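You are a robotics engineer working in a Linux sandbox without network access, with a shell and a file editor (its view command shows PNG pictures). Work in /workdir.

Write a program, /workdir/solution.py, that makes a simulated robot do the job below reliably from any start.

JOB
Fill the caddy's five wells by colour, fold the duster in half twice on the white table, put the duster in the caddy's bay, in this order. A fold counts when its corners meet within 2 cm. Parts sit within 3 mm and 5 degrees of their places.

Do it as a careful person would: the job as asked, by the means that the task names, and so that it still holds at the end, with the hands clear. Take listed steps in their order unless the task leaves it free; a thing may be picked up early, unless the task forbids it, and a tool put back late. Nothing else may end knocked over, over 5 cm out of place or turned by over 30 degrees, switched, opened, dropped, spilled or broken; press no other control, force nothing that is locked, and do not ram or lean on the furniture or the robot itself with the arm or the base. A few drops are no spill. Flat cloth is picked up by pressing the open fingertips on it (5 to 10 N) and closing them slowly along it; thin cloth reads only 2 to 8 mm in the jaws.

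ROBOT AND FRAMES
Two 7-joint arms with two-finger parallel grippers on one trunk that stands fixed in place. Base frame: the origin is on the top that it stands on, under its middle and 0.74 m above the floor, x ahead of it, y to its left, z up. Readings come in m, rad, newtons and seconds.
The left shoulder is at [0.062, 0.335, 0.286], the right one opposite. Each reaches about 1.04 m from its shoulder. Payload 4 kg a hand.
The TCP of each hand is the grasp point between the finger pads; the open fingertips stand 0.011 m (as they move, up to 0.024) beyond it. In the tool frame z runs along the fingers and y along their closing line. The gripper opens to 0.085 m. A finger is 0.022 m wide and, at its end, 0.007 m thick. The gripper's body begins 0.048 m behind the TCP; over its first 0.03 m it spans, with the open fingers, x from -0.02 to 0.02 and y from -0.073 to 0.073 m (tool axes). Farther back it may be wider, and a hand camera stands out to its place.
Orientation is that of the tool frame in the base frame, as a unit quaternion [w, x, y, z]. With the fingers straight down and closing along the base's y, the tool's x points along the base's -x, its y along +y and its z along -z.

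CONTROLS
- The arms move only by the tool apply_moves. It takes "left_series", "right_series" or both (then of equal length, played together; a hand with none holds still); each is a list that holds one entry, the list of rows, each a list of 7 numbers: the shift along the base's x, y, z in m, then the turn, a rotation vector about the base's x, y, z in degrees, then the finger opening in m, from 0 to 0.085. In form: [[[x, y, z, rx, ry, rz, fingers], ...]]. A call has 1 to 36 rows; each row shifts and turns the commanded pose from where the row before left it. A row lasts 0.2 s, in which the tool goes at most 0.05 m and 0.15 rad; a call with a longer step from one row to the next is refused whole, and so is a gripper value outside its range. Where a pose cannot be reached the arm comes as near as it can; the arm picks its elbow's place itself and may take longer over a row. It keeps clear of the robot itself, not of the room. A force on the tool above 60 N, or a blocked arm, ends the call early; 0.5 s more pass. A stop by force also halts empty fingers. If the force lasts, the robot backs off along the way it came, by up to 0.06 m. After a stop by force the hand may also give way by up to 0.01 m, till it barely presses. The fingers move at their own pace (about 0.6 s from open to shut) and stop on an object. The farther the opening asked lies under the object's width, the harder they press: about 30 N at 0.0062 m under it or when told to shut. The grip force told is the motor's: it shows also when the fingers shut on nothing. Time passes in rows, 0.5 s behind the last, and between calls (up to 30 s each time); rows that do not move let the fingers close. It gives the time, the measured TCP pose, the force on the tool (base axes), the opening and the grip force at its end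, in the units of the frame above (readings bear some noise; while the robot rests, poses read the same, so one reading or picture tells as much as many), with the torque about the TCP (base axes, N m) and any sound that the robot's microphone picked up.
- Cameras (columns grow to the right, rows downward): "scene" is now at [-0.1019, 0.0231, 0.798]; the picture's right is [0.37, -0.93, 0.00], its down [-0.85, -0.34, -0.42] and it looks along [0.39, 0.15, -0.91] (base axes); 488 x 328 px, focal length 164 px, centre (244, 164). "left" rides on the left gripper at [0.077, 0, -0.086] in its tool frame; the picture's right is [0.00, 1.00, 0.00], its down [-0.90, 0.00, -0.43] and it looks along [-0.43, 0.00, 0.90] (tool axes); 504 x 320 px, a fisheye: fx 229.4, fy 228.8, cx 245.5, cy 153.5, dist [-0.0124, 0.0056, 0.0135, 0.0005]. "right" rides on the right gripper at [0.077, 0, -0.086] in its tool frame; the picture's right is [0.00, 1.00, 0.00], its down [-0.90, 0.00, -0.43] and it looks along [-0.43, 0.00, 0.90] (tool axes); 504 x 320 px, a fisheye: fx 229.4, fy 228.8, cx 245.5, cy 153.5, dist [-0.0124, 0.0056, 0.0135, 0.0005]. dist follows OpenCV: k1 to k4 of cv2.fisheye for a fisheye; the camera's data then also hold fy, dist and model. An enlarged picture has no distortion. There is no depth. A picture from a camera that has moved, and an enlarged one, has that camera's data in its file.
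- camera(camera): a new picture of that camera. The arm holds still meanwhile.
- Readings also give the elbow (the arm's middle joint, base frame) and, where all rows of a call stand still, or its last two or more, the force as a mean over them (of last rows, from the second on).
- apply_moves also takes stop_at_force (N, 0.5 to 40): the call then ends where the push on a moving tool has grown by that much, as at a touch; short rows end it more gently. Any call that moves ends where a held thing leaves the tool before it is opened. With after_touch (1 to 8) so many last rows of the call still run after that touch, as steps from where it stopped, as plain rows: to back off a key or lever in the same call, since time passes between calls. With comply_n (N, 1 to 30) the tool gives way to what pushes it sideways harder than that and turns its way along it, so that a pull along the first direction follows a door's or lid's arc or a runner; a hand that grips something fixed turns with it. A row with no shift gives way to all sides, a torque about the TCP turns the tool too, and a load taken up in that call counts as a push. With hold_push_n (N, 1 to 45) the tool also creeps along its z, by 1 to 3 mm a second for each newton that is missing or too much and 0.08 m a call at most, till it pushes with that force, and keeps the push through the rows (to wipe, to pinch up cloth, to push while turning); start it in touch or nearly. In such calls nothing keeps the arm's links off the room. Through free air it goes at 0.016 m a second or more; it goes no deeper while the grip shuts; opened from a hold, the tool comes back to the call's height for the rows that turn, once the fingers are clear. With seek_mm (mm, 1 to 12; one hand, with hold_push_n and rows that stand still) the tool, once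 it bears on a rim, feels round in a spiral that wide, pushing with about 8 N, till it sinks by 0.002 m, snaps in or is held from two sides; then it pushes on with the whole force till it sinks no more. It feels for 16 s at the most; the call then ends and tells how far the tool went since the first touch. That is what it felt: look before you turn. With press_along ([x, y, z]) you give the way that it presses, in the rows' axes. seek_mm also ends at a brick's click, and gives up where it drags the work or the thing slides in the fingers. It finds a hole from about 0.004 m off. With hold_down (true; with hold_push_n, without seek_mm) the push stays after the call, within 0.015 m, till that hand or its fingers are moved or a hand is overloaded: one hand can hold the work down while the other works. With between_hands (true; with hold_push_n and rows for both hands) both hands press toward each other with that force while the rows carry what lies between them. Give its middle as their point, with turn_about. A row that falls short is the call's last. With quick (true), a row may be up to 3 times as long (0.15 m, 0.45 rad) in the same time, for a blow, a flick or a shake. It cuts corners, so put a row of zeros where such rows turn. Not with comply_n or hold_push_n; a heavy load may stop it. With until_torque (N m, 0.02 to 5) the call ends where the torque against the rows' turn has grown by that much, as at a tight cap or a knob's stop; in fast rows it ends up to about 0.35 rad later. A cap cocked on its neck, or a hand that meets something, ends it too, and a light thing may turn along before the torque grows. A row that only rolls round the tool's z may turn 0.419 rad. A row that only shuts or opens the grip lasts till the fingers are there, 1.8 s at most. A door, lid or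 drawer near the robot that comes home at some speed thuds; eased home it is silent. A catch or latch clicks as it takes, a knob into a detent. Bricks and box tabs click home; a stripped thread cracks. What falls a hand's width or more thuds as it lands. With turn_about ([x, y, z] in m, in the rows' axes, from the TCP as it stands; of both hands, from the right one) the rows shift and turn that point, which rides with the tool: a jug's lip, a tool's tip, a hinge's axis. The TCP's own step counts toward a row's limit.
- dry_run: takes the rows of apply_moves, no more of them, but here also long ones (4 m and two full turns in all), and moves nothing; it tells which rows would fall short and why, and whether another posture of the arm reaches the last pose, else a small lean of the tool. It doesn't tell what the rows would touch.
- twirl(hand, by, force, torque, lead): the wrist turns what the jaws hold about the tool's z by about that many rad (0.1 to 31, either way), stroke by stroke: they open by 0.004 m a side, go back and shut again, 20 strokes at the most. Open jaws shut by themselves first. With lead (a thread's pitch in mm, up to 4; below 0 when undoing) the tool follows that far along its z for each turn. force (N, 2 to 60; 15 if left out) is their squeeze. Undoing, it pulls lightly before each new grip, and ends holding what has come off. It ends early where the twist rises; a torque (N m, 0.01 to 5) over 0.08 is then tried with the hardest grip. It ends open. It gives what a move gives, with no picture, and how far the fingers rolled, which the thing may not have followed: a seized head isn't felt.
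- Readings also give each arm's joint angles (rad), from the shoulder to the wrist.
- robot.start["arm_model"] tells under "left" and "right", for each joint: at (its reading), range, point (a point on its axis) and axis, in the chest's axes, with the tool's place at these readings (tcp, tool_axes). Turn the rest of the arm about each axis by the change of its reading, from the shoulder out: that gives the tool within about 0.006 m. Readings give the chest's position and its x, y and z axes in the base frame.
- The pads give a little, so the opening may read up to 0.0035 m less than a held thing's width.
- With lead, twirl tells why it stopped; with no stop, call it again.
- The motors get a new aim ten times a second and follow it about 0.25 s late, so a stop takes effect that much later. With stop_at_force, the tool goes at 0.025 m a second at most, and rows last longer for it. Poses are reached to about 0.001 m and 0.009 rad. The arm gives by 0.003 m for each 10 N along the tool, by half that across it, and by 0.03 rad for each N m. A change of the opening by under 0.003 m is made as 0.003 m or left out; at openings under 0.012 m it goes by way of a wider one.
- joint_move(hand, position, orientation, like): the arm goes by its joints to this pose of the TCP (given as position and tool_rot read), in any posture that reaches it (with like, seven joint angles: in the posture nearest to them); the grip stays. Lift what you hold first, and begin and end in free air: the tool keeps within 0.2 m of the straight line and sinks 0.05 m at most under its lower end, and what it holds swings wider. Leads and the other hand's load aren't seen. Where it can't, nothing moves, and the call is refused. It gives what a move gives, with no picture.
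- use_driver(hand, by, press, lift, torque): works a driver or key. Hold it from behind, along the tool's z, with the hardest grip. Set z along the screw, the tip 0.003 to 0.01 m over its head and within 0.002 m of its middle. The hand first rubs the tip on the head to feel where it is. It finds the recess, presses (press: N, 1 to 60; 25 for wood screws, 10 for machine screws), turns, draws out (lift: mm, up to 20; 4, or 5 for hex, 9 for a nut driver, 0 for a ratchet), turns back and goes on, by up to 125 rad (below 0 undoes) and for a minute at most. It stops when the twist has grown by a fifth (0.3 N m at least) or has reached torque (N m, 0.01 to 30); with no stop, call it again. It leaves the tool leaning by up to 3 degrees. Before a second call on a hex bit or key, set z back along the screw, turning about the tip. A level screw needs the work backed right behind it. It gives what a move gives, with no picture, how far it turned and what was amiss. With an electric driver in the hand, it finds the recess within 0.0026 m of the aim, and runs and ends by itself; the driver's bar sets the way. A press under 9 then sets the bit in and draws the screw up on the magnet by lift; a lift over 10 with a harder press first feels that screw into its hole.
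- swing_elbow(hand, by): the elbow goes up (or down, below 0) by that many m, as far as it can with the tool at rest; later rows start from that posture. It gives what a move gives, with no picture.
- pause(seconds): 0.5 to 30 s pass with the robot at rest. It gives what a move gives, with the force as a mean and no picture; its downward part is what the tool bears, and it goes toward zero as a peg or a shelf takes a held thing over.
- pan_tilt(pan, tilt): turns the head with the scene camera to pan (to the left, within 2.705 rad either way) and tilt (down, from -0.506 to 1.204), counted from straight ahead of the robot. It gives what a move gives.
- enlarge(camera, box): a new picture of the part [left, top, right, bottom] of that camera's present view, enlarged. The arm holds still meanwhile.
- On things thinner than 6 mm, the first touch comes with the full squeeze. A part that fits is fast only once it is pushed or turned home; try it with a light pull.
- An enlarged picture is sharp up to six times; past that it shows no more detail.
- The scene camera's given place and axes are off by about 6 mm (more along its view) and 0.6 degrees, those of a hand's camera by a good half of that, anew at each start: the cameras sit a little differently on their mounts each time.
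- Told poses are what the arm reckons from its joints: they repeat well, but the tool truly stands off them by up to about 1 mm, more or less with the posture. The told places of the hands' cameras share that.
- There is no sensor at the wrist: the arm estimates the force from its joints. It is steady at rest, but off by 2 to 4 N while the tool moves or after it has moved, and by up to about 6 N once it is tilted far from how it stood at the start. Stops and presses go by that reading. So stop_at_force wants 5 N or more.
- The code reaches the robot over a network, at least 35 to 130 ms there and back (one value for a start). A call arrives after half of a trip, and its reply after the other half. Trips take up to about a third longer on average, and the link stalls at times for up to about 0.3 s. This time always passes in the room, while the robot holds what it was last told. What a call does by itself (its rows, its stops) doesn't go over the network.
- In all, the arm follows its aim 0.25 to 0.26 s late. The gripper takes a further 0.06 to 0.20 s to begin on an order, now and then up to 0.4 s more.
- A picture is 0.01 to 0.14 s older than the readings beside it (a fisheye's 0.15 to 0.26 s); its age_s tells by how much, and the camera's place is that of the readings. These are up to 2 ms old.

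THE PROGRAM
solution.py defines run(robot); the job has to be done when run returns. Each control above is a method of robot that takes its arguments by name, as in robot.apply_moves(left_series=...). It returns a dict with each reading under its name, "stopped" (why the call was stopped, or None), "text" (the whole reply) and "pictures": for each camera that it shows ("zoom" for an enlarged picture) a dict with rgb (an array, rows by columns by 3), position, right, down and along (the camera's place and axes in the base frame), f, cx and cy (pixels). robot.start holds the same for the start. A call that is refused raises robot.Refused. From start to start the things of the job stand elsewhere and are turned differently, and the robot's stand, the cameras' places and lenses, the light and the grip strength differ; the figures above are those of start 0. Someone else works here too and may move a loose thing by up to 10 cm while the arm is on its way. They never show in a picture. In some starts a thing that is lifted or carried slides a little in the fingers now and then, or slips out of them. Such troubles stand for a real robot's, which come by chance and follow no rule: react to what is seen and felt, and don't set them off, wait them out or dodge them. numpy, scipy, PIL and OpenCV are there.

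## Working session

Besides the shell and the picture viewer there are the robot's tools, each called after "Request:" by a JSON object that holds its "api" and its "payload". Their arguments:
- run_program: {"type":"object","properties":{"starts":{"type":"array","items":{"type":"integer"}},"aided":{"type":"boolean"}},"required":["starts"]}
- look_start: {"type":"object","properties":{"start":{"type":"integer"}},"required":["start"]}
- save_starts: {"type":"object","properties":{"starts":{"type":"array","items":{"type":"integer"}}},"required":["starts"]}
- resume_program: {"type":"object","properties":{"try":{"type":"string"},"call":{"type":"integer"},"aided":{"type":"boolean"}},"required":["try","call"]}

Start 0 reads:
time_s: 0.0
left_position: [0.3894, 0.491, 0.3181]
left_tool_rot: [0.0, 0.001, 1.0, 0.0]
left_force: [0.0, 0.0, 0.0]
left_ft_torque: [0.0, 0.0, 0.0]
left_width: 0.0853
left_grip_force: 0.0
left_joint angles: [0.309, 0.183, 0.927, 1.688, -0.15, 1.344, -2.498]
left_elbow: [0.1398, 0.3129, 0.6989]
right_position: [0.376, -0.0196, 0.2623]
right_tool_rot: [0.0, 0.0, 1.0, 0.0]
right_force: [0.0, 0.0, 0.0]
right_ft_torque: [0.0, 0.0, 0.0]
right_width: 0.0853
right_grip_force: 0.0
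right_joint angles: [0.749, 0.36, -0.035, 1.562, 0.012, 1.218, 2.354]
right_elbow: [0.1722, -0.233, 0.6799]
chest position: [-0.0, 0.0001, 0.2859]
chest axes: [[1.0, -0.0002, 0.0], [0.0002, 1.0, 0.0], [0.0, 0.0, 1.0]]
head pan, tilt: [0.379, 1.141]
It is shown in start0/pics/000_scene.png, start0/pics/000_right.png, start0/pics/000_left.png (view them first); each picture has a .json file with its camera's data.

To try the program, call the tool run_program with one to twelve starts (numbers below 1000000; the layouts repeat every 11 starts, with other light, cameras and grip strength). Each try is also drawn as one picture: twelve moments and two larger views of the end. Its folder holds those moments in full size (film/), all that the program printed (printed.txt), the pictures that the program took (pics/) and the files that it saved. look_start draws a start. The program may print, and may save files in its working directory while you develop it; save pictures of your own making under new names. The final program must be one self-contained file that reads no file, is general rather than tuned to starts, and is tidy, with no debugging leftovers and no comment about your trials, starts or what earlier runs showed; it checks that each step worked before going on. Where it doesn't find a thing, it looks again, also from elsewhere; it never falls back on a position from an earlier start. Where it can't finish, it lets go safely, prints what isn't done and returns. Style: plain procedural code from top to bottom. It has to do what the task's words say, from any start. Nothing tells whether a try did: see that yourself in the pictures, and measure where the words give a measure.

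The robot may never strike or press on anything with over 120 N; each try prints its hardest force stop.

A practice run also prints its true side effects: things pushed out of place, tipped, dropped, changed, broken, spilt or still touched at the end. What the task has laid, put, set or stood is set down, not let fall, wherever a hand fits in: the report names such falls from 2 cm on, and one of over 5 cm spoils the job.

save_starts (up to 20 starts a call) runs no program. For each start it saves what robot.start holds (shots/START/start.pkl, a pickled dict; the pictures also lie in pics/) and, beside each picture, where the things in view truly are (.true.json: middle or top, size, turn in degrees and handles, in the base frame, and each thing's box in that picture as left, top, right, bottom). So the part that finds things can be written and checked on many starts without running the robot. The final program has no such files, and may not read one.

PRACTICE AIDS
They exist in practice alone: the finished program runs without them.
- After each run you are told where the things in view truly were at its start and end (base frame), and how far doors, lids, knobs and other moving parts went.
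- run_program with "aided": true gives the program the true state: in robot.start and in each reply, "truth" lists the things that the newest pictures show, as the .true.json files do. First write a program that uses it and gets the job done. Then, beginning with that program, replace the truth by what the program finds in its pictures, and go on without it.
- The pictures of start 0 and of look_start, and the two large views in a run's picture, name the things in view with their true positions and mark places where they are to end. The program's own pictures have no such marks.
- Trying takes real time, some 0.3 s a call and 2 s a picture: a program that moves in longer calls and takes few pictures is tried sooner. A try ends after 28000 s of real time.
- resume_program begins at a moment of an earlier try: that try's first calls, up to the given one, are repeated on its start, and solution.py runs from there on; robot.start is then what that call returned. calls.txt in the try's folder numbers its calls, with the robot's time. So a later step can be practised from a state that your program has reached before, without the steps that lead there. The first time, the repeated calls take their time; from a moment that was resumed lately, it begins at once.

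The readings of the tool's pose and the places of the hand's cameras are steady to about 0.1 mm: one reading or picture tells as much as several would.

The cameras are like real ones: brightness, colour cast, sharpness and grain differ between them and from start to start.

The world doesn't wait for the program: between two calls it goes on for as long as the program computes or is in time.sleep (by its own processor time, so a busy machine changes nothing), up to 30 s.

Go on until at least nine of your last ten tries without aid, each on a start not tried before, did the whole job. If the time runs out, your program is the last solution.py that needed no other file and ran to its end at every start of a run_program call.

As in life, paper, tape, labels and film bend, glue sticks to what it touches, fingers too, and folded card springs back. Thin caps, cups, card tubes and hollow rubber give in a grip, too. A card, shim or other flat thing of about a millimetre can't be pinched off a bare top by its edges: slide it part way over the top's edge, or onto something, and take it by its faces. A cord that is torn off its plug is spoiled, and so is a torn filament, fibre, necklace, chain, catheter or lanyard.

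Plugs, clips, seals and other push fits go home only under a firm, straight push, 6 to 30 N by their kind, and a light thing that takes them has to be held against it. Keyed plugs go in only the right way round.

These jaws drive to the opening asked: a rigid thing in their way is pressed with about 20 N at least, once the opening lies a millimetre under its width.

```bash
cd /workdir; ls -laR . | head -50; cat start0/pics/*.json; nproc; free -g; python3 -c "import cv2, scipy, numpy; print(cv2.__version__, scipy.__version__, numpy.__version__)"
```

```text
.:
total 16
drwxr-xr-x  4 agent agent 4096 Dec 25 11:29 .
drwxr-xr-x 22 root  root  4096 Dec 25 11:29 ..
drwxr-xr-x  2 agent agent 4096 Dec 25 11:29 pics
drwxr-xr-x  3 agent agent 4096 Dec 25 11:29 start0

./pics:
total 8
drwxr-xr-x 2 agent agent 4096 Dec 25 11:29 .
drwxr-xr-x 4 agent agent 4096 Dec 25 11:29 ..

./start0:
total 12
drwxr-xr-x 3 agent agent 4096 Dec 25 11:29 .
drwxr-xr-x 4 agent agent 4096 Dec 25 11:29 ..
drwxr-xr-x 2 agent agent 4096 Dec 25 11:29 pics

./start0/pics:
total 660
drwxr-xr-x 2 agent agent   4096 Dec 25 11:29 .
drwxr-xr-x 3 agent agent   4096 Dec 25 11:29 ..
-rw-r--r-- 1 agent agent    271 Jan  1  1970 000_left.json
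-rw-r--r-- 1 agent agent 194640 Jan  1  1970 000_left.png
-rw-r--r-- 1 agent agent    270 Jan  1  1970 000_right.json
-rw-r--r-- 1 agent agent 205334 Jan  1  1970 000_right.png
-rw-r--r-- 1 agent agent    197 Jan  1  1970 000_scene.json
-rw-r--r-- 1 agent agent 248214 Jan  1  1970 000_scene.png
{"position": [0.3135, 0.4896, 0.4036], "right": [0.0017, 1.0, 0.0017], "down": [0.9025, -0.0023, 0.4306], "along": [0.4306, 0.0008, -0.9025], "f": 229.4, "cx": 245.5, "cy": 153.5, "fy": 228.8, "dist": [-0.0124, 0.0056, 0.0135, 0.0005], "model": "fisheye", "age_s": 0.243}{"position": [0.2995, -0.02, 0.3482], "right": [0.0015, 1.0, 0.0013], "down": [0.9026, -0.0019, 0.4305], "along": [0.4305, 0.0006, -0.9026], "f": 229.4, "cx": 245.5, "cy": 153.5, "fy": 228.8, "dist": [-0.0124, 0.0056, 0.0135, 0.0005], "model": "fisheye", "age_s": 0.225}{"position": [-0.1019, 0.0231, 0.798], "right": [0.3693, -0.9293, 0.0], "down": [-0.8451, -0.3358, -0.416], "along": [0.3866, 0.1536, -0.9094], "f": 163.5, "cx": 244.0, "cy": 164.0, "age_s": 0.113}2
               total        used        free      shared  buff/cache   available
Mem:               3           0           3           0           0           3
Swap:              0           0           0
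4.12.0 1.16.1 2.3.5
```

View /workdir/start0/pics/000_scene.png

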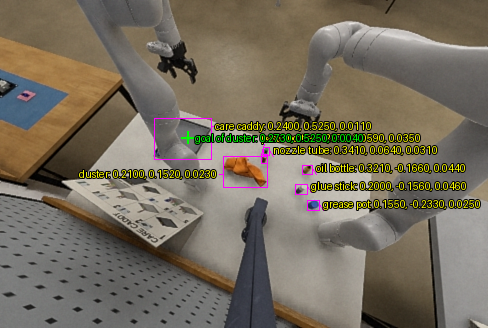

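View /workdir/start0/pics/000_right.png

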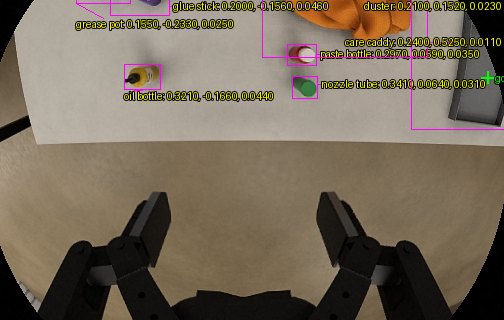

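View /workdir/start0/pics/000_left.png

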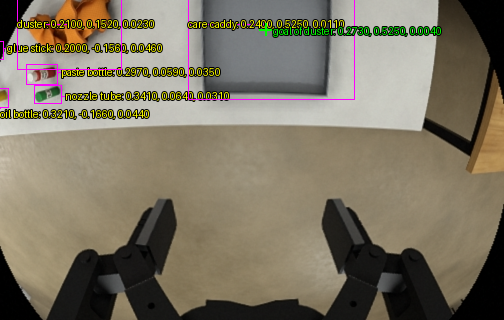

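Request:
{"api": "save_starts", "payload": {"starts": [0,1,2,3,4,5,6,7,8,9,10]}}

```text
shots/0: start.pkl, pics/000_scene.true.json, pics/000_right.true.json, pics/000_left.true.json
shots/1: start.pkl, pics/000_scene.true.json, pics/000_right.true.json, pics/000_left.true.json
shots/2: start.pkl, pics/000_scene.true.json, pics/000_right.true.json, pics/000_left.true.json
shots/3: start.pkl, pics/000_scene.true.json, pics/000_right.true.json, pics/000_left.true.json
shots/4: start.pkl, pics/000_scene.true.json, pics/000_right.true.json, pics/000_left.true.json
shots/5: start.pkl, pics/000_scene.true.json, pics/000_right.true.json, pics/000_left.true.json
shots/6: start.pkl, pics/000_scene.true.json, pics/000_right.true.json, pics/000_left.true.json
shots/7: start.pkl, pics/000_scene.true.json, pics/000_right.true.json, pics/000_left.true.json
shots/8: start.pkl, pics/000_scene.true.json, pics/000_right.true.json, pics/000_left.true.json
shots/9: start.pkl, pics/000_scene.true.json, pics/000_right.true.json, pics/000_left.true.json
shots/10: start.pkl, pics/000_scene.true.json, pics/000_right.true.json, pics/000_left.true.json
```

Request:
{"api": "look_start", "payload": {"start": 1}}

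```text
time_s: 0.0
left_position: [0.4077, 0.3585, 0.2875]
left_tool_rot: [0.001, 0.001, 1.0, 0.001]
left_force: [0.0, 0.0, 0.0]
left_ft_torque: [0.0, 0.0, 0.0]
left_width: 0.0851
left_grip_force: 0.0
left_joint angles: [2.042, -0.838, 1.25, 1.817, 0.785, 1.635, 2.276]
left_elbow: [0.2089, 0.5999, 0.572]
right_position: [0.3764, -0.0057, 0.2845]
right_tool_rot: [0.002, 0.0, 1.0, 0.0]
right_force: [0.0, 0.0, 0.0]
right_ft_torque: [0.0, 0.0, 0.0]
right_width: 0.0851
right_grip_force: 0.1
right_joint angles: [0.764, 0.365, -0.045, 1.48, 0.019, 1.295, 2.328]
right_elbow: [0.172, -0.2299, 0.6791]
chest position: [0.0, -0.0002, 0.2858]
chest axes: [[1.0, 0.0, 0.0], [0.0, 1.0, 0.0], [0.0, 0.0, 1.0]]
head pan, tilt: [0.354, 1.201]
pictures: runs/002_start1/pics/000_scene.png, runs/002_start1/pics/000_right.png, runs/002_start1/pics/000_left.png
```

```bash
cd /workdir; for i in 0 1; do for f in shots/$i/pics/*scene.true.json; do echo $f; cat $f; echo; done; done; python3 -c "
import pickle
d=pickle.load(open('shots/0/start.pkl','rb'))
for k,v in d.items():
    if k!='pictures': print(k,repr(v))
print({k:{a:(b if a!='rgb' else b.shape) for a,b in v.items()} for k,v in d['pictures'].items()})
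"; ls shots/0/pics
```

```text
shots/0/pics/000_scene.true.json
{"time_s": 0.0, "things": [{"name": "glue stick", "centre": [0.2, -0.156, 0.046], "size": [0.025, 0.025, 0.092], "yaw": 148.0, "tilt": 0, "foot_top_z": [0.0, 0.092], "box": [295, 184, 307, 194]}, {"name": "oil bottle", "centre": [0.321, -0.166, 0.044], "size": [0.028, 0.028, 0.088], "yaw": 172.0, "tilt": 0, "foot_top_z": [0.0, 0.088], "box": [302, 165, 312, 174]}, {"name": "nozzle tube", "centre": [0.341, 0.064, 0.031], "size": [0.022, 0.022, 0.062], "yaw": -173.0, "tilt": 0, "foot_top_z": [0.0, 0.062], "box": [263, 147, 269, 155]}, {"name": "paste bottle", "centre": [0.297, 0.059, 0.035], "size": [0.024, 0.024, 0.07], "yaw": 175.0, "tilt": 0, "foot_top_z": [0.0, 0.07], "box": [261, 154, 267, 163]}, {"name": "grease pot", "centre": [0.155, -0.233, 0.025], "size": [0.037, 0.037, 0.05], "yaw": 61.0, "tilt": 0, "foot_top_z": [0.0, 0.05], "box": [307, 200, 319, 210]}, {"name": "duster", "centre": [0.21, 0.152, 0.023], "corners": [[0.233, 0.238, 0.026], [0.171, 0.238, 0.02], [0.152, 0.025, 0.001], [0.188, 0.008, 0.015]], "top_z": 0.061, "own_corners": [[0.247, 0.157, 0.001], [0.182, 0.23, 0.001], [0.243, 0.175, 0.001], [0.152, 0.025, 0.001]], "lies_open": 0.18, "box": [223, 156, 267, 187]}, {"name": "white table", "top": [0.09, 0.2, 0.0], "size": [1.38, 0.68], "yaw": -90.0}, {"name": "caddy's bay", "top": [0.273, 0.525, 0.004], "size": [0.206, 0.2], "yaw": -90.0}, {"name": "care caddy", "centre": [0.24, 0.525, 0.011], "size": [0.216, 0.276, 0.022], "yaw": 90.0, "tilt": 0, "foot_top_z": [0.0, 0.022], "box": [154, 118, 211, 159]}]}
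shots/1/pics/000_scene.true.json
{"time_s": 0.0, "things": [{"name": "glue stick", "centre": [0.164, -0.013, 0.046], "size": [0.025, 0.025, 0.092], "yaw": -62.0, "tilt": 0, "foot_top_z": [0.0, 0.092], "box": [268, 170, 277, 181]}, {"name": "oil bottle", "centre": [0.273, -0.199, 0.044], "size": [0.028, 0.028, 0.088], "yaw": -73.0, "tilt": 0, "foot_top_z": [0.0, 0.088], "box": [312, 164, 323, 174]}, {"name": "nozzle tube", "centre": [0.386, 0.027, 0.031], "size": [0.022, 0.022, 0.062], "yaw": 91.0, "tilt": 0, "foot_top_z": [0.0, 0.062], "box": [274, 129, 280, 139]}, {"name": "paste bottle", "centre": [0.239, -0.145, 0.035], "size": [0.024, 0.024, 0.07], "yaw": 139.0, "tilt": 0, "foot_top_z": [0.0, 0.07], "box": [300, 167, 309, 176]}, {"name": "grease pot", "centre": [0.345, -0.156, 0.025], "size": [0.037, 0.037, 0.05], "yaw": 98.0, "tilt": 0, "foot_top_z": [0.0, 0.05], "box": [306, 148, 317, 159]}, {"name": "duster", "centre": [0.313, 0.157, 0.023], "corners": [[0.343, 0.246, 0.034], [0.277, 0.245, 0.007], [0.243, 0.056, 0.001], [0.27, 0.018, 0.003]], "top_z": 0.081, "own_corners": [[0.365, 0.163, 0.001], [0.3, 0.26, 0.001], [0.365, 0.179, 0.041], [0.243, 0.056, 0.001]], "lies_open": 0.2, "box": [228, 126, 271, 159]}, {"name": "white table", "top": [0.14, 0.2, 0.0], "size": [1.38, 0.68], "yaw": -90.0}, {"name": "caddy's bay", "top": [0.322, 0.525, 0.004], "size": [0.206, 0.2], "yaw": -90.0}, {"name": "care caddy", "centre": [0.29, 0.525, 0.011], "size": [0.216, 0.276, 0.022], "yaw": 90.0, "tilt": 0, "foot_top_z": [0.0, 0.022], "box": [151, 97, 211, 142]}]}
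stopped None
text 'time_s: 0.0\nleft_position: [0.3894, 0.491, 0.3181]\nleft_tool_rot: [0.0, 0.001, 1.0, 0.0]\nleft_force: [0.0, 0.0, 0.0]\nleft_ft_torque: [0.0, 0.0, 0.0]\nleft_width: 0.0853\nleft_grip_force: 0.0\nleft_joint angles: [0.309, 0.183, 0.927, 1.688, -0.15, 1.344, -2.498]\nleft_elbow: [0.1398, 0.3129, 0.6989]\nright_position: [0.376, -0.0196, 0.2623]\nright_tool_rot: [0.0, 0.0, 1.0, 0.0]\nright_force: [0.0, 0.0, 0.0]\nright_ft_torque: [0.0, 0.0, 0.0]\nright_width: 0.0853\nright_grip_force: 0.0\nright_joint angles: [0.749, 0.36, -0.035, 1.562, 0.012, 1.218, 2.354]\nright_elbow: [0.1722, -0.233, 0.6799]\nchest position: [-0.0, 0.0001, 0.2859]\nchest axes: [[1.0, -0.0002, 0.0], [0.0002, 1.0, 0.0], [0.0, 0.0, 1.0]]\nhead pan, tilt: [0.379, 1.141]'
time_s 0.0
left_position [0.3894, 0.491, 0.3181]
left_tool_rot [0.0, 0.001, 1.0, 0.0]
left_force [0.0, 0.0, 0.0]
left_ft_torque [0.0, 0.0, 0.0]
left_width 0.0853
left_grip_force 0.0
left_joint angles [0.309, 0.183, 0.927, 1.688, -0.15, 1.344, -2.498]
left_elbow [0.1398, 0.3129, 0.6989]
right_position [0.376, -0.0196, 0.2623]
right_tool_rot [0.0, 0.0, 1.0, 0.0]
right_force [0.0, 0.0, 0.0]
right_ft_torque [0.0, 0.0, 0.0]
right_width 0.0853
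right_grip_force 0.0
right_joint angles [0.749, 0.36, -0.035, 1.562, 0.012, 1.218, 2.354]
right_elbow [0.1722, -0.233, 0.6799]
chest position [-0.0, 0.0001, 0.2859]
chest axes [[1.0, -0.0002, 0.0], [0.0002, 1.0, 0.0], [0.0, 0.0, 1.0]]
head pan, tilt [0.379, 1.141]
arm_model {'left': {'at': [0.30875, 0.18309, 0.92607, 1.68756, -0.14957, 1.3446, -2.49774], 'range': [[-3.05433, 3.05433], [-2.19911, 2.19911], [-3.05433, 3.05433], [0.03491, 2.53073], [-3.05433, 3.05433], [-2.04204, 2.04204], [-3.05433, 3.05433]], 'point': [[0.06, 0.33, -0.1283], [0.0616, 0.3351, 0.0], [0.1001, 0.3296, 0.2069], [0.1401, 0.3127, 0.4128], [0.3064, 0.4294, 0.3654], [0.3891, 0.4912, 0.3417], [0.3893, 0.4912, 0.1743]], 'axis': [[0.0, 0.0, -1.0], [0.3039, 0.9527, 0.0], [0.1734, -0.0553, 0.9833], [-0.5662, 0.8113, 0.1455], [0.7801, 0.5845, -0.2232], [-0.5995, 0.8004, 0.0003], [0.0007, 0.0008, -1.0]], 'slides': [False, False, False, False, False, False, False], 'tcp': [0.3894, 0.4913, 0.0322], 'tool_axes': [[-1.0, 0.001, -0.0007], [0.001, 1.0, 0.0008], [0.0007, 0.0008, -1.0]]}, 'right': {'at': [0.74962, 0.35936, -0.03421, 1.56259, 0.01292, 1.21894, 2.35515], 'range': [[-3.05433, 3.05433], [-2.19911, 2.19911], [-3.05433, 3.05433], [0.03491, 2.53073], [-3.05433, 3.05433], [-2.04204, 2.04204], [-3.05433, 3.05433]], 'point': [[0.06, -0.33, -0.1283], [0.0637, -0.3339, 0.0], [0.1222, -0.2882, 0.197], [0.1718, -0.2333, 0.394], [0.3056, -0.0903, 0.3224], [0.3758, -0.0198, 0.286], [0.3758, -0.0195, 0.1185]], 'axis': [[0.0, 0.0, 1.0], [-0.6813, 0.732, 0.0], [-0.2574, -0.2396, -0.9361], [-0.7044, 0.7097, 0.012], [-0.6636, -0.6644, 0.3438], [-0.7076, 0.7066, -0.0001], [-0.0007, -0.0005, 1.0]], 'slides': [False, False, False, False, False, False, False], 'tcp': [0.3759, -0.0195, -0.0235], 'tool_axes': [[-1.0, 0.0004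, -0.0007], [0.0004, 1.0, 0.0005], [0.0007, 0.0005, -1.0]]}}
{'scene': {'position': array([-0.1019,  0.0231,  0.798 ]), 'right': array([ 0.3693, -0.9293,  0.    ]), 'down': array([-0.8451, -0.3358, -0.416 ]), 'along': array([ 0.3866,  0.1536, -0.9094]), 'f': 163.5, 'cx': 244.0, 'cy': 164.0, 'age_s': 0.113, 'rgb': (328, 488, 3)}, 'right': {'position': array([ 0.2995, -0.02  ,  0.3482]), 'right': array([0.0015, 1.    , 0.0013]), 'down': array([ 0.9026, -0.0019,  0.4305]), 'along': array([ 4.305e-01,  6.000e-04, -9.026e-01]), 'f': 229.4, 'cx': 245.5, 'cy': 153.5, 'fy': 228.8, 'dist': array([-0.0124,  0.0056,  0.0135,  0.0005]), 'model': 'fisheye', 'age_s': 0.225, 'rgb': (320, 504, 3)}, 'left': {'position': array([0.3135, 0.4896, 0.4036]), 'right': array([0.0017, 1.    , 0.0017]), 'down': array([ 0.9025, -0.0023,  0.4306]), 'along': array([ 4.306e-01,  8.000e-04, -9.025e-01]), 'f': 229.4, 'cx': 245.5, 'cy': 153.5, 'fy': 228.8, 'dist': array([-0.0124,  0.0056,  0.0135,  0.0005]), 'model': 'fisheye', 'age_s': 0.243, 'rgb': (320, 504, 3)}}
000_left.json
000_left.png
000_left.true.json
000_right.json
000_right.png
000_right.true.json
000_scene.json
000_scene.png
000_scene.true.json
```

```bash
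cd /workdir; python3 -c "
import pickle,numpy as np,cv2
ims=[]
for i in range(11):
    d=pickle.load(open(f'shots/{i}/start.pkl','rb'))
    im=d['pictures']['scene']['rgb']
    print(i,im.shape,d['pictures']['scene']['f'],d['pictures']['scene']['position'],d['head pan, tilt'] if 'head pan, tilt' in d else None, d['left_position'],d['right_position'])
    ims.append(cv2.resize(im,(488,328)))
ims.append(ims[0]*0)
m=np.vstack([np.hstack(ims[i*3:i*3+3]) for i in range(4)])
cv2.imwrite('pics/m.png',m[:,:,::-1])
"
```

```text
0 (328, 488, 3) 163.5 [-0.1019  0.0231  0.798 ] [0.379, 1.141] [0.3894, 0.491, 0.3181] [0.376, -0.0196, 0.2623]
1 (328, 488, 3) 174.8 [-0.1055  0.0201  0.7945] [0.354, 1.201] [0.4077, 0.3585, 0.2875] [0.3764, -0.0057, 0.2845]
2 (328, 488, 3) 230.4 [-0.1046 -0.0172  0.7945] [-0.302, 1.201] [0.3732, -0.0449, 0.2737] [0.4334, -0.4534, 0.3031]
3 (328, 488, 3) 163.5 [-0.1085  0.0216  0.793 ] [0.398, 1.227] [0.4918, 0.4342, 0.2664] [0.376, -0.0122, 0.2492]
4 (328, 488, 3) 199.8 [-0.1024 -0.0066  0.7946] [-0.115, 1.201] [0.4285, 0.5548, 0.3485] [0.3726, 0.0524, 0.2919]
5 (328, 488, 3) 163.5 [-0.1046  0.0199  0.7951] [0.346, 1.19] [0.4893, 0.4216, 0.3458] [0.376, 0.0214, 0.2446]
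6 (328, 488, 3) 163.5 [-0.1053  0.0193  0.7945] [0.339, 1.201] [0.456, 0.3899, 0.3252] [0.4562, -0.0585, 0.2507]
7 (328, 488, 3) 163.5 [-0.1069  0.0234  0.7945] [0.415, 1.201] [0.4871, 0.4112, 0.2725] [0.3755, -0.0221, 0.3032]
8 (328, 488, 3) 181.8 [-0.0929 -0.0097  0.8025] [-0.145, 1.073] [0.5431, -0.0176, 0.3318] [0.399, -0.5953, 0.3481]
9 (328, 488, 3) 184.4 [-0.0995  0.0123  0.7974] [0.201, 1.154] [0.4645, 0.592, 0.2433] [0.3699, 0.069, 0.3325]
10 (328, 488, 3) 210.7 [-0.1045 -0.0171  0.7945] [-0.298, 1.201] [0.4539, -0.0737, 0.3484] [0.444, -0.5335, 0.3364]
```

View /workdir/pics/m.png

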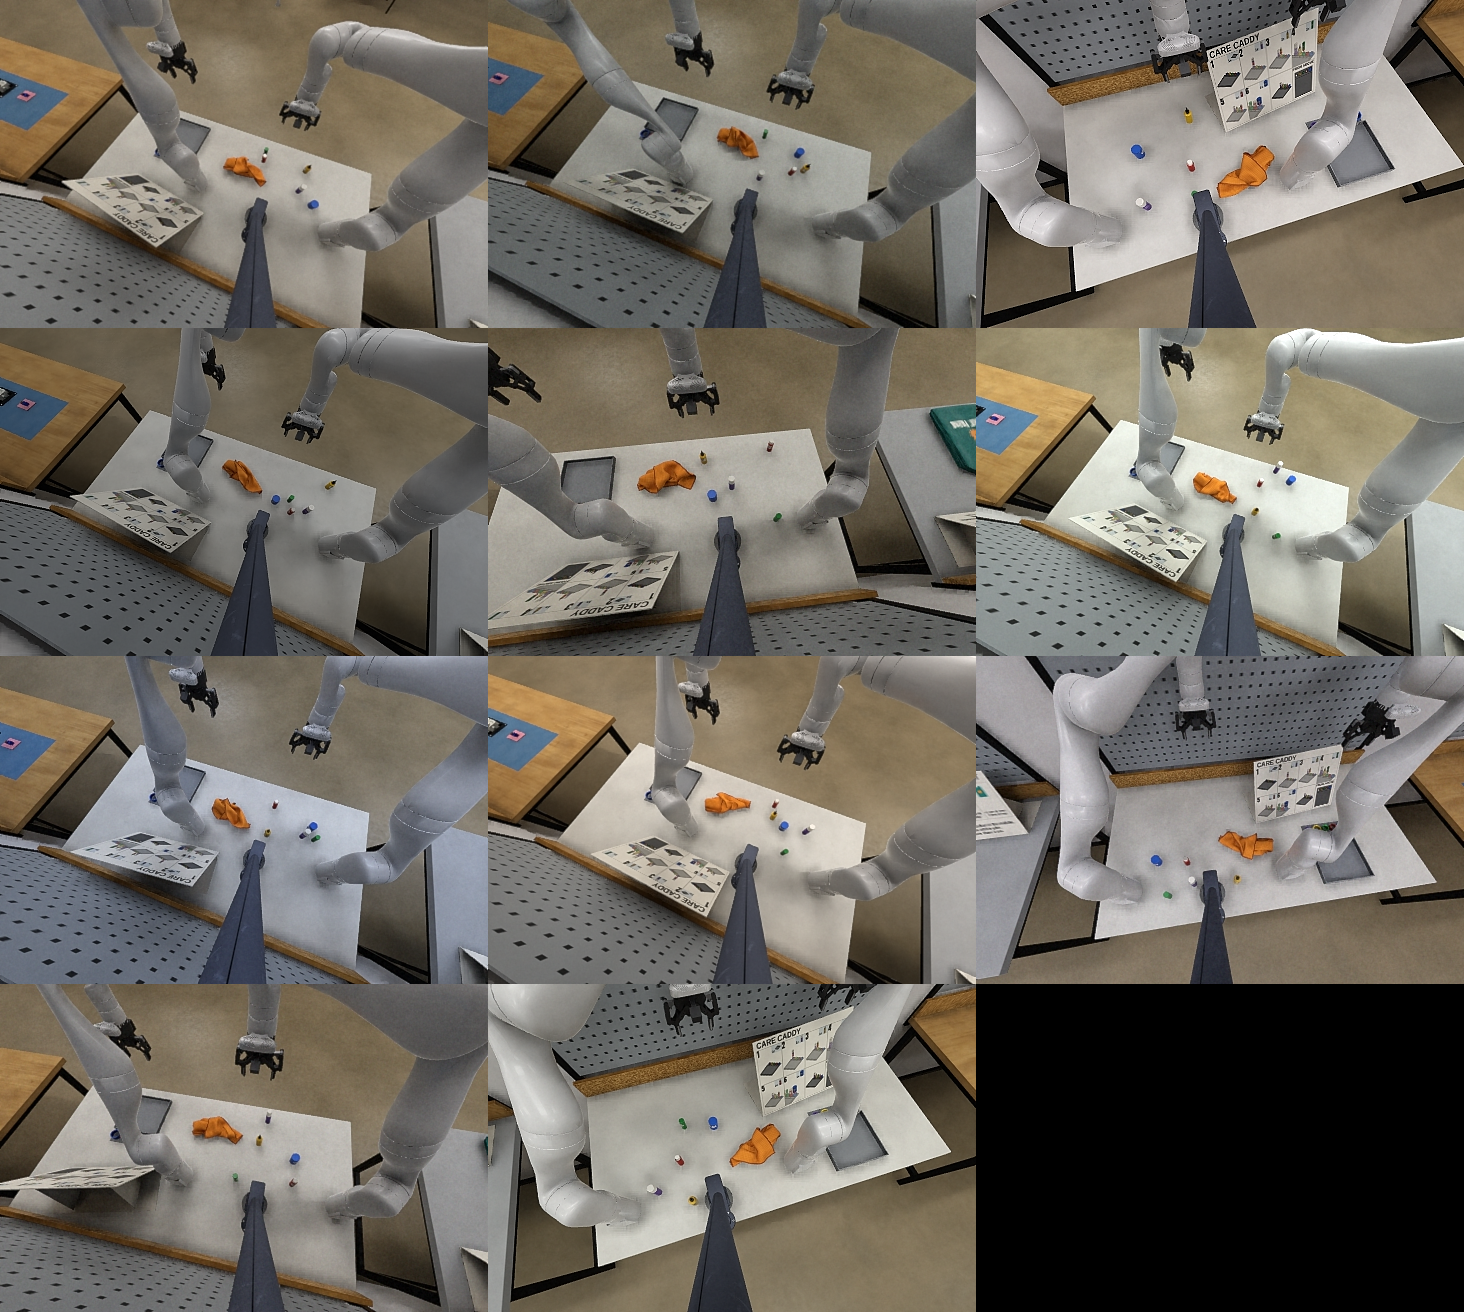

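```bash
cd /workdir; python3 -c "
import json
for i in range(11):
    print('---',i)
    seen={}
    for c in ['scene','left','right']:
        for t in json.load(open(f'shots/{i}/pics/000_{c}.true.json'))['things']:
            seen.setdefault(t['name'],t)
    for n,t in seen.items():
        t=dict(t);t.pop('box',None);t.pop('name');t.pop('foot_top_z',None);t.pop('corners',None)
        print('  ',n,t)
"
```

```text
--- 0
   glue stick {'centre': [0.2, -0.156, 0.046], 'size': [0.025, 0.025, 0.092], 'yaw': 148.0, 'tilt': 0}
   oil bottle {'centre': [0.321, -0.166, 0.044], 'size': [0.028, 0.028, 0.088], 'yaw': 172.0, 'tilt': 0}
   nozzle tube {'centre': [0.341, 0.064, 0.031], 'size': [0.022, 0.022, 0.062], 'yaw': -173.0, 'tilt': 0}
   paste bottle {'centre': [0.297, 0.059, 0.035], 'size': [0.024, 0.024, 0.07], 'yaw': 175.0, 'tilt': 0}
   grease pot {'centre': [0.155, -0.233, 0.025], 'size': [0.037, 0.037, 0.05], 'yaw': 61.0, 'tilt': 0}
   duster {'centre': [0.21, 0.152, 0.023], 'top_z': 0.061, 'own_corners': [[0.247, 0.157, 0.001], [0.182, 0.23, 0.001], [0.243, 0.175, 0.001], [0.152, 0.025, 0.001]], 'lies_open': 0.18}
   white table {'top': [0.09, 0.2, 0.0], 'size': [1.38, 0.68], 'yaw': -90.0}
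   caddy's bay {'top': [0.273, 0.525, 0.004], 'size': [0.206, 0.2], 'yaw': -90.0}
   care caddy {'centre': [0.24, 0.525, 0.011], 'size': [0.216, 0.276, 0.022], 'yaw': 90.0, 'tilt': 0}
--- 1
   glue stick {'centre': [0.164, -0.013, 0.046], 'size': [0.025, 0.025, 0.092], 'yaw': -62.0, 'tilt': 0}
   oil bottle {'centre': [0.273, -0.199, 0.044], 'size': [0.028, 0.028, 0.088], 'yaw': -73.0, 'tilt': 0}
   nozzle tube {'centre': [0.386, 0.027, 0.031], 'size': [0.022, 0.022, 0.062], 'yaw': 91.0, 'tilt': 0}
   paste bottle {'centre': [0.239, -0.145, 0.035], 'size': [0.024, 0.024, 0.07], 'yaw': 139.0, 'tilt': 0}
   grease pot {'centre': [0.345, -0.156, 0.025], 'size': [0.037, 0.037, 0.05], 'yaw': 98.0, 'tilt': 0}
   duster {'centre': [0.313, 0.157, 0.023], 'top_z': 0.081, 'own_corners': [[0.365, 0.163, 0.001], [0.3, 0.26, 0.001], [0.365, 0.179, 0.041], [0.243, 0.056, 0.001]], 'lies_open': 0.2}
   white table {'top': [0.14, 0.2, 0.0], 'size': [1.38, 0.68], 'yaw': -90.0}
   caddy's bay {'top': [0.322, 0.525, 0.004], 'size': [0.206, 0.2], 'yaw': -90.0}
   care caddy {'centre': [0.29, 0.525, 0.011], 'size': [0.216, 0.276, 0.022], 'yaw': 90.0, 'tilt': 0}
--- 2
   glue stick {'centre': [0.101, 0.189, 0.046], 'size': [0.025, 0.025, 0.092], 'yaw': -61.0, 'tilt': 0}
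   oil bottle {'centre': [0.393, -0.032, 0.044], 'size': [0.028, 0.028, 0.088], 'yaw': 77.0, 'tilt': 0}
   nozzle tube {'centre': [0.083, 0.021, 0.031], 'size': [0.022, 0.022, 0.062], 'yaw': 101.0, 'tilt': 0}
   paste bottle {'centre': [0.193, 0.009, 0.035], 'size': [0.024, 0.024, 0.07], 'yaw': 27.0, 'tilt': 0}
   grease pot {'centre': [0.304, 0.18, 0.025], 'size': [0.037, 0.037, 0.05], 'yaw': 8.0, 'tilt': 0}
   duster {'centre': [0.121, -0.193, 0.019], 'top_z': 0.051, 'own_corners': [[0.087, -0.216, 0.001], [0.179, -0.256, 0.001], [0.076, -0.241, 0.001], [0.1, -0.056, 0.001]], 'lies_open': 0.21}
   white table {'top': [0.26, -0.25, 0.0], 'size': [1.38, 0.68], 'yaw': 90.0}
   caddy's bay {'top': [0.078, -0.575, 0.004], 'size': [0.206, 0.2], 'yaw': 90.0}
   leaflet {'centre': [0.429, -0.343, 0.133], 'size': [0.42, 0.193, 0.265], 'yaw': -80.0, 'tilt': 0}
--- 3
   glue stick {'centre': [0.175, -0.187, 0.046], 'size': [0.025, 0.025, 0.092], 'yaw': -120.0, 'tilt': 0}
   oil bottle {'centre': [0.348, -0.262, 0.044], 'size': [0.028, 0.028, 0.088], 'yaw': -55.0, 'tilt': 0}
   nozzle tube {'centre': [0.2, -0.097, 0.031], 'size': [0.022, 0.022, 0.062], 'yaw': 152.0, 'tilt': 0}
   paste bottle {'centre': [0.142, -0.119, 0.035], 'size': [0.024, 0.024, 0.07], 'yaw': 180.0, 'tilt': 0}
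   grease pot {'centre': [0.17, -0.031, 0.025], 'size': [0.037, 0.037, 0.05], 'yaw': -135.0, 'tilt': 0}
   duster {'centre': [0.239, 0.192, 0.022], 'top_z': 0.081, 'own_corners': [[0.286, 0.185, 0.001], [0.235, 0.277, 0.001], [0.283, 0.231, 0.066], [0.191, 0.05, 0.001]], 'lies_open': 0.2}
   white table {'top': [0.09, 0.2, 0.0], 'size': [1.38, 0.68], 'yaw': -90.0}
   caddy's bay {'top': [0.273, 0.525, 0.004], 'size': [0.206, 0.2], 'yaw': -90.0}
   care caddy {'centre': [0.24, 0.525, 0.011], 'size': [0.216, 0.276, 0.022], 'yaw': 90.0, 'tilt': 0}
--- 4
   glue stick {'centre': [0.225, -0.04, 0.046], 'size': [0.025, 0.025, 0.092], 'yaw': -166.0, 'tilt': 0}
   oil bottle {'centre': [0.364, 0.069, 0.044], 'size': [0.028, 0.028, 0.088], 'yaw': -101.0, 'tilt': 0}
   nozzle tube {'centre': [0.066, -0.2, 0.031], 'size': [0.022, 0.022, 0.062], 'yaw': 100.0, 'tilt': 0}
   paste bottle {'centre': [0.392, -0.232, 0.035], 'size': [0.024, 0.024, 0.07], 'yaw': -137.0, 'tilt': 0}
   grease pot {'centre': [0.186, 0.043, 0.025], 'size': [0.037, 0.037, 0.05], 'yaw': 23.0, 'tilt': 0}
   duster {'centre': [0.295, 0.25, 0.021], 'top_z': 0.057, 'own_corners': [[0.33, 0.265, 0.001], [0.254, 0.355, 0.001], [0.351, 0.279, 0.001], [0.233, 0.133, 0.001]], 'lies_open': 0.24}
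   white table {'top': [0.14, 0.25, 0.0], 'size': [1.38, 0.68], 'yaw': -90.0}
   caddy's bay {'top': [0.323, 0.575, 0.004], 'size': [0.206, 0.2], 'yaw': -90.0}
   care caddy {'centre': [0.29, 0.575, 0.011], 'size': [0.216, 0.276, 0.022], 'yaw': 90.0, 'tilt': 0}
--- 5
   glue stick {'centre': [0.399, -0.113, 0.046], 'size': [0.025, 0.025, 0.092], 'yaw': 24.0, 'tilt': 0}
   oil bottle {'centre': [0.136, -0.067, 0.044], 'size': [0.028, 0.028, 0.088], 'yaw': 113.0, 'tilt': 0}
   nozzle tube {'centre': [0.057, -0.186, 0.031], 'size': [0.022, 0.022, 0.062], 'yaw': -156.0, 'tilt': 0}
   paste bottle {'centre': [0.291, -0.051, 0.035], 'size': [0.024, 0.024, 0.07], 'yaw': 125.0, 'tilt': 0}
   grease pot {'centre': [0.36, -0.196, 0.025], 'size': [0.037, 0.037, 0.05], 'yaw': 2.0, 'tilt': 0}
   duster {'centre': [0.194, 0.183, 0.02], 'top_z': 0.061, 'own_corners': [[0.241, 0.183, 0.001], [0.206, 0.267, 0.001], [0.252, 0.182, 0.009], [0.159, 0.054, 0.001]], 'lies_open': 0.22}
   white table {'top': [0.09, 0.2, 0.0], 'size': [1.38, 0.68], 'yaw': -90.0}
   caddy's bay {'top': [0.272, 0.525, 0.004], 'size': [0.206, 0.2], 'yaw': -90.0}
   care caddy {'centre': [0.24, 0.525, 0.011], 'size': [0.216, 0.276, 0.022], 'yaw': 90.0, 'tilt': 0}
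--- 6
   glue stick {'centre': [0.192, -0.19, 0.046], 'size': [0.025, 0.025, 0.092], 'yaw': -105.0, 'tilt': 0}
   oil bottle {'centre': [0.142, -0.022, 0.044], 'size': [0.028, 0.028, 0.088], 'yaw': 65.0, 'tilt': 0}
   nozzle tube {'centre': [0.192, -0.247, 0.031], 'size': [0.022, 0.022, 0.062], 'yaw': 102.0, 'tilt': 0}
   paste bottle {'centre': [0.303, -0.017, 0.035], 'size': [0.024, 0.024, 0.07], 'yaw': 100.0, 'tilt': 0}
   grease pot {'centre': [0.247, -0.221, 0.025], 'size': [0.037, 0.037, 0.05], 'yaw': -171.0, 'tilt': 0}
   duster {'centre': [0.189, 0.199, 0.027], 'top_z': 0.082, 'own_corners': [[0.253, 0.183, 0.004], [0.197, 0.267, 0.001], [0.245, 0.222, 0.059], [0.17, 0.071, 0.001]], 'lies_open': 0.21}
   white table {'top': [0.09, 0.2, 0.0], 'size': [1.38, 0.68], 'yaw': -90.0}
   caddy's bay {'top': [0.273, 0.525, 0.004], 'size': [0.206, 0.2], 'yaw': -90.0}
   care caddy {'centre': [0.24, 0.525, 0.011], 'size': [0.216, 0.276, 0.022], 'yaw': 90.0, 'tilt': 0}
--- 7
   glue stick {'centre': [0.264, -0.217, 0.046], 'size': [0.025, 0.025, 0.092], 'yaw': 178.0, 'tilt': 0}
   oil bottle {'centre': [0.276, -0.042, 0.044], 'size': [0.028, 0.028, 0.088], 'yaw': 107.0, 'tilt': 0}
   nozzle tube {'centre': [0.12, -0.145, 0.031], 'size': [0.022, 0.022, 0.062], 'yaw': 101.0, 'tilt': 0}
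   paste bottle {'centre': [0.344, -0.031, 0.035], 'size': [0.024, 0.024, 0.07], 'yaw': 20.0, 'tilt': 0}
   grease pot {'centre': [0.243, -0.106, 0.025], 'size': [0.037, 0.037, 0.05], 'yaw': -117.0, 'tilt': 0}
   duster {'centre': [0.244, 0.222, 0.019], 'top_z': 0.054, 'own_corners': [[0.285, 0.235, 0.001], [0.192, 0.279, 0.001], [0.274, 0.278, 0.025], [0.281, 0.085, 0.001]], 'lies_open': 0.21}
   white table {'top': [0.09, 0.2, 0.0], 'size': [1.38, 0.68], 'yaw': -90.0}
   caddy's bay {'top': [0.273, 0.525, 0.004], 'size': [0.206, 0.2], 'yaw': -90.0}
   care caddy {'centre': [0.24, 0.525, 0.011], 'size': [0.216, 0.276, 0.022], 'yaw': 90.0, 'tilt': 0}
--- 8
   glue stick {'centre': [0.052, 0.071, 0.046], 'size': [0.025, 0.025, 0.092], 'yaw': -71.0, 'tilt': 0}
   oil bottle {'centre': [0.038, -0.105, 0.044], 'size': [0.028, 0.028, 0.088], 'yaw': -138.0, 'tilt': 0}
   nozzle tube {'centre': [0.018, 0.173, 0.031], 'size': [0.022, 0.022, 0.062], 'yaw': 85.0, 'tilt': 0}
   paste bottle {'centre': [0.144, 0.093, 0.035], 'size': [0.024, 0.024, 0.07], 'yaw': 139.0, 'tilt': 0}
   grease pot {'centre': [0.166, 0.221, 0.025], 'size': [0.037, 0.037, 0.05], 'yaw': -125.0, 'tilt': 0}
   duster {'centre': [0.181, -0.198, 0.018], 'top_z': 0.052, 'own_corners': [[0.146, -0.193, 0.001], [0.191, -0.289, 0.001], [0.112, -0.189, 0.016], [0.256, -0.068, 0.001]], 'lies_open': 0.21}
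   white table {'top': [0.26, -0.25, 0.0], 'size': [1.38, 0.68], 'yaw': 90.0}
   caddy's bay {'top': [0.078, -0.575, 0.004], 'size': [0.206, 0.2], 'yaw': 90.0}
   leaflet {'centre': [0.414, -0.446, 0.133], 'size': [0.42, 0.193, 0.265], 'yaw': -83.0, 'tilt': 0}
   care caddy {'centre': [0.11, -0.575, 0.011], 'size': [0.216, 0.276, 0.022], 'yaw': -90.0, 'tilt': 0}
--- 9
   glue stick {'centre': [0.407, 0.006, 0.046], 'size': [0.025, 0.025, 0.092], 'yaw': 58.0, 'tilt': 0}
   oil bottle {'centre': [0.279, 0.029, 0.044], 'size': [0.028, 0.028, 0.088], 'yaw': 135.0, 'tilt': 0}
   nozzle tube {'centre': [0.089, 0.097, 0.031], 'size': [0.022, 0.022, 0.062], 'yaw': -44.0, 'tilt': 0}
   paste bottle {'centre': [0.116, -0.143, 0.035], 'size': [0.024, 0.024, 0.07], 'yaw': -83.0, 'tilt': 0}
   grease pot {'centre': [0.224, -0.139, 0.025], 'size': [0.037, 0.037, 0.05], 'yaw': -49.0, 'tilt': 0}
   duster {'centre': [0.305, 0.26, 0.019], 'top_z': 0.054, 'own_corners': [[0.35, 0.271, 0.001], [0.277, 0.361, 0.001], [0.365, 0.286, 0.018], [0.252, 0.136, 0.001]], 'lies_open': 0.22}
   white table {'top': [0.14, 0.3, 0.0], 'size': [1.38, 0.68], 'yaw': -90.0}
   caddy's bay {'top': [0.323, 0.625, 0.004], 'size': [0.206, 0.2], 'yaw': -90.0}
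   care caddy {'centre': [0.29, 0.625, 0.011], 'size': [0.216, 0.276, 0.022], 'yaw': 90.0, 'tilt': 0}
--- 10
   glue stick {'centre': [0.096, 0.21, 0.046], 'size': [0.025, 0.025, 0.092], 'yaw': -122.0, 'tilt': 0}
   oil bottle {'centre': [0.022, 0.089, 0.044], 'size': [0.028, 0.028, 0.088], 'yaw': -69.0, 'tilt': 0}
   nozzle tube {'centre': [0.336, 0.059, 0.031], 'size': [0.022, 0.022, 0.062], 'yaw': -142.0, 'tilt': 0}
   paste bottle {'centre': [0.186, 0.105, 0.035], 'size': [0.024, 0.024, 0.07], 'yaw': 133.0, 'tilt': 0}
   grease pot {'centre': [0.304, -0.061, 0.025], 'size': [0.037, 0.037, 0.05], 'yaw': -121.0, 'tilt': 0}
   duster {'centre': [0.165, -0.214, 0.019], 'top_z': 0.057, 'own_corners': [[0.135, -0.237, 0.001], [0.222, -0.288, 0.001], [0.116, -0.268, 0.001], [0.118, -0.106, 0.001]], 'lies_open': 0.21}
   white table {'top': [0.26, -0.25, 0.0], 'size': [1.38, 0.68], 'yaw': 90.0}
   caddy's bay {'top': [0.078, -0.575, 0.004], 'size': [0.206, 0.2], 'yaw': 90.0}
   leaflet {'centre': [0.41, -0.47, 0.133], 'size': [0.42, 0.193, 0.265], 'yaw': -82.0, 'tilt': 0}
```

```bash
mkdir -p /workdir/dev; cd /workdir; cat > dev/base.py <<'EOF'
import numpy as np, cv2, time, pickle
from scipy.spatial.transform import Rotation as Rot

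def rot_of(q):
    return Rot.from_quat([q[1], q[2], q[3], q[0]]).as_matrix()

def down(yaw=0.0, tilt=0.0):
    """yaw deg about z; tilt about tool y"""
    R0 = np.array([[-1.,0,0],[0,1,0],[0,0,-1]])
    return Rot.from_euler('z', yaw, degrees=True).as_matrix() @ R0 @ Rot.from_euler('y', tilt, degrees=True).as_matrix()

S = {}
def rows_to(hand, pos, R, width, step=0.045, turn=0.14):
    r = S['r']
    p0 = np.array(r[hand+'_position']); R0 = rot_of(r[hand+'_tool_rot'])
    d = np.array(pos)-p0; v = Rot.from_matrix(R @ R0.T).as_rotvec()
    n = max(1, int(np.ceil(max(np.linalg.norm(d)/step, np.linalg.norm(v)/turn))))
    return [[*map(float,d/n), *map(float,np.degrees(v/n)), float(width)]]*n

def go(robot, hand, pos, R, width=0.085, **kw):
    rows = rows_to(hand,pos,R,width)
    for i in range(0,len(rows),36):
        S['r'] = robot.apply_moves(**{hand+'_series':[rows[i:i+36]]}, **kw)
    r=S['r']
    print(hand, np.round(pos,3), '->', r[hand+'_position'], r['stopped'], r[hand+'_joint angles'], r['time_s'])
    return r
EOF
cat > dev/e1.py <<'EOF'
def run(robot):
    S['r']=robot.start
    print(robot.start.keys())
    r=robot.enlarge(camera='scene', box=[225,5,355,135])
    print(r['text'])
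    r=go(robot,'left',[0.3,0.0,0.35],down(0))
    print(r['text']); print(r['pictures'].keys())
    r=go(robot,'right',[0.2,-0.58,0.25],down(0))
    r=robot.camera(camera='right')
    r=go(robot,'right',[0.22,-0.58,0.15],down(0,-25))
    r=robot.camera(camera='right')
    r=robot.enlarge(camera='right', box=[100,20,400,220])
    print(r['text'])
    print({k:(v if k!='rgb' else v.shape) for k,v in r['pictures']['zoom'].items()})
    r=go(robot,'right',[0.22,-0.58,0.25],down(0))
    r=go(robot,'right',[0.15,-0.35,0.25],down(0,-50))
    r=robot.camera(camera='right')
    r=robot.enlarge(camera='right', box=[100,20,400,220])
    r=robot.camera(camera='scene')
EOF
cat dev/base.py dev/e1.py > solution.py
```

```text
(no output)
```

Request:
{"api": "run_program", "payload": {"starts": [2], "aided": true}}

```text
start 2: the program ran to its end; ended at 11 s after 12 calls; force stops 0; side effects: none; picture: runs/003_start2/film.png
truly, at the start (base frame, m): glue stick middle [0.101, 0.189, 0.046], turned -61.0 degrees; oil bottle middle [0.393, -0.032, 0.044], turned 77.0 degrees; nozzle tube middle [0.083, 0.021, 0.031], turned 101.0 degrees; paste bottle middle [0.193, 0.009, 0.035], turned 27.0 degrees; grease pot middle [0.304, 0.18, 0.025], turned 8.0 degrees; duster middle [0.121, -0.193, 0.019], its own corners [[0.087, -0.216, 0.001], [0.179, -0.256, 0.001], [0.076, -0.241, 0.001], [0.1, -0.056, 0.001]], 21% lying open; white table top [0.26, -0.25, 0.0], turned 90.0 degrees; caddy's bay top [0.078, -0.575, 0.004], turned 90.0 degrees; leaflet middle [0.429, -0.343, 0.133], turned -80.0 degrees
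truly, at the end (base frame, m): glue stick middle [0.101, 0.189, 0.046], turned -61.0 degrees; oil bottle middle [0.393, -0.032, 0.044], turned 77.0 degrees; nozzle tube middle [0.083, 0.021, 0.031], turned 101.0 degrees; paste bottle middle [0.193, 0.009, 0.035], turned 27.0 degrees; grease pot middle [0.304, 0.18, 0.025], turned 8.0 degrees; duster middle [0.121, -0.193, 0.019], its own corners [[0.087, -0.216, 0.001], [0.179, -0.256, 0.001], [0.076, -0.241, 0.001], [0.1, -0.056, 0.001]], 21% lying open; white table top [0.26, -0.25, 0.0], turned 90.0 degrees; caddy's bay top [0.078, -0.575, 0.004], turned 90.0 degrees; care caddy middle [0.11, -0.575, 0.011], turned -90.0 degrees; leaflet middle [0.429, -0.343, 0.133], turned -80.0 degrees
dict_keys(['stopped', 'text', 'time_s', 'left_position', 'left_tool_rot', 'left_force', 'left_ft_torque', 'left_width', 'left_grip_force', 'left_joint angles', 'left_elbow', 'right_position', 'right_tool_rot', 'right_force', 'right_ft_torque', 'right_width', 'right_grip_force', 'right_joint angles', 'right_elbow', 'chest position', 'chest axes', 'head pan, tilt', 'truth', 'pictures', 'arm_model'])
2.52 times; it has an f, cx and cy of its own
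left [0.3  0.   0.35] -> [0.2999, 0.0006, 0.3502] None [0.653, 0.251, -0.38, 1.447, 0.093, 1.459, 2.11] 1.4
time_s: 1.4
left_position: [0.2999, 0.0006, 0.3502]
left_tool_rot: [0.0, 0.0, 1.0, -0.001]
left_force: [1.7, 0.9, -1.0]
left_ft_torque: [-0.02, -0.03, -0.06]
left_width: 0.0851
left_grip_force: 0.1
left_joint angles: [0.653, 0.251, -0.38, 1.447, 0.093, 1.459, 2.11]
left_elbow: [0.145, 0.272, 0.694]
right_position: [0.4334, -0.4534, 0.303]
right_tool_rot: [0.0, 0.0, 1.0, -0.001]
right_force: [-0.1, -0.1, 0.1]
right_ft_torque: [0.01, -0.01, 0.01]
right_width: 0.0851
right_grip_force: 0.1
right_joint angles: [0.464, 0.307, 1.052, 1.651, -0.272, 1.342, -2.512]
right_elbow: [0.1821, -0.278, 0.6849]
left joints allow a turn about the tool's z of: [1.047, -5.411]
chest position: [0.0001, -0.0, 0.2858]
chest axes: [[1.0, 0.0, 0.0], [0.0, 1.0, 0.0], [0.0, 0.0, 1.0]]
head pan, tilt: [-0.302, 1.201]
dict_keys([])
right [ 0.2  -0.58  0.25] -> [0.2008, -0.5798, 0.2497] None [0.223, -0.019, 1.297, 2.065, 0.023, 1.082, -2.079] 4.2
right [ 0.22 -0.58  0.15] -> [0.2205, -0.5808, 0.1508] None [-0.691, 0.276, 0.935, 2.398, -0.937, 0.862, -0.794] 6.5
1.23 times; it has an f, cx and cy of its own
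{'position': array([ 0.1146, -0.5808,  0.1959]), 'right': array([-0.0023,  1.    ,  0.0029]), 'down': array([ 0.635 , -0.0009,  0.7725]), 'along': array([ 0.7725,  0.0036, -0.635 ]), 'f': 281.1, 'cx': 241.3, 'cy': 315.2, 'age_s': 0.191, 'rgb': (504, 504, 3)}
right [ 0.22 -0.58  0.25] -> [0.2189, -0.5794, 0.2491] None [-0.045, 0.033, 1.009, 2.042, -0.033, 1.08, -2.073] 9.4
right [ 0.15 -0.35  0.25] -> [0.1759, -0.4356, 0.2496] None [-0.29, -0.812, 0.641, 2.512, 0.063, 0.942, -2.318] 11.0
```

```bash
cd /workdir; ls runs/003_start2 runs/003_start2/pics; cat runs/003_start2/calls.txt; cat > dev/mont.py <<'EOF'
import sys,cv2,numpy as np,glob
def mont(files,out,cols=3,scale=1.0):
    ims=[cv2.imread(f) for f in files]
    ims=[cv2.resize(i,None,fx=scale,fy=scale,interpolation=cv2.INTER_AREA if scale<1 else cv2.INTER_CUBIC) for i in ims]
    H=max(i.shape[0] for i in ims);W=max(i.shape[1] for i in ims)
    cols=min(cols,len(ims))
    rows=(len(ims)+cols-1)//cols
    m=np.zeros((rows*H,cols*W,3),np.uint8)
    for k,(i,f) in enumerate(zip(ims,files)):
        r,c=divmod(k,cols);m[r*H:r*H+i.shape[0],c*W:c*W+i.shape[1]]=i
        cv2.putText(m,f.split('/')[-1][:-4],(c*W+3,r*H+14),0,0.45,(0,255,255),1)
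    cv2.imwrite(out,m)
if __name__=='__main__':
    mont(sys.argv[3:],'/workdir/pics/m.png',int(sys.argv[1]),float(sys.argv[2]))
EOF
python3 dev/mont.py 3 1 runs/003_start2/pics/00[1-9]*.png runs/003_start2/pics/01*.png
```

```text
runs/003_start2:
calls.txt
film
film.png
pics
printed.txt
solution.py

runs/003_start2/pics:
000_left.json
000_left.png
000_right.json
000_right.png
000_scene.json
000_scene.png
001_zoom.json
001_zoom.png
004_right.json
004_right.png
007_right.json
007_right.png
008_zoom.json
008_zoom.png
011_right.json
011_right.png
012_zoom.json
012_zoom.png
013_scene.json
013_scene.png
1 0.1 s enlarge
2 1.4 s apply_moves
3 4.2 s apply_moves
4 4.3 s camera
5 6.5 s apply_moves
6 6.5 s camera
7 6.7 s enlarge
8 9.4 s apply_moves
9 11.0 s apply_moves
10 11.1 s camera
11 11.2 s enlarge
12 11.3 s camera
```

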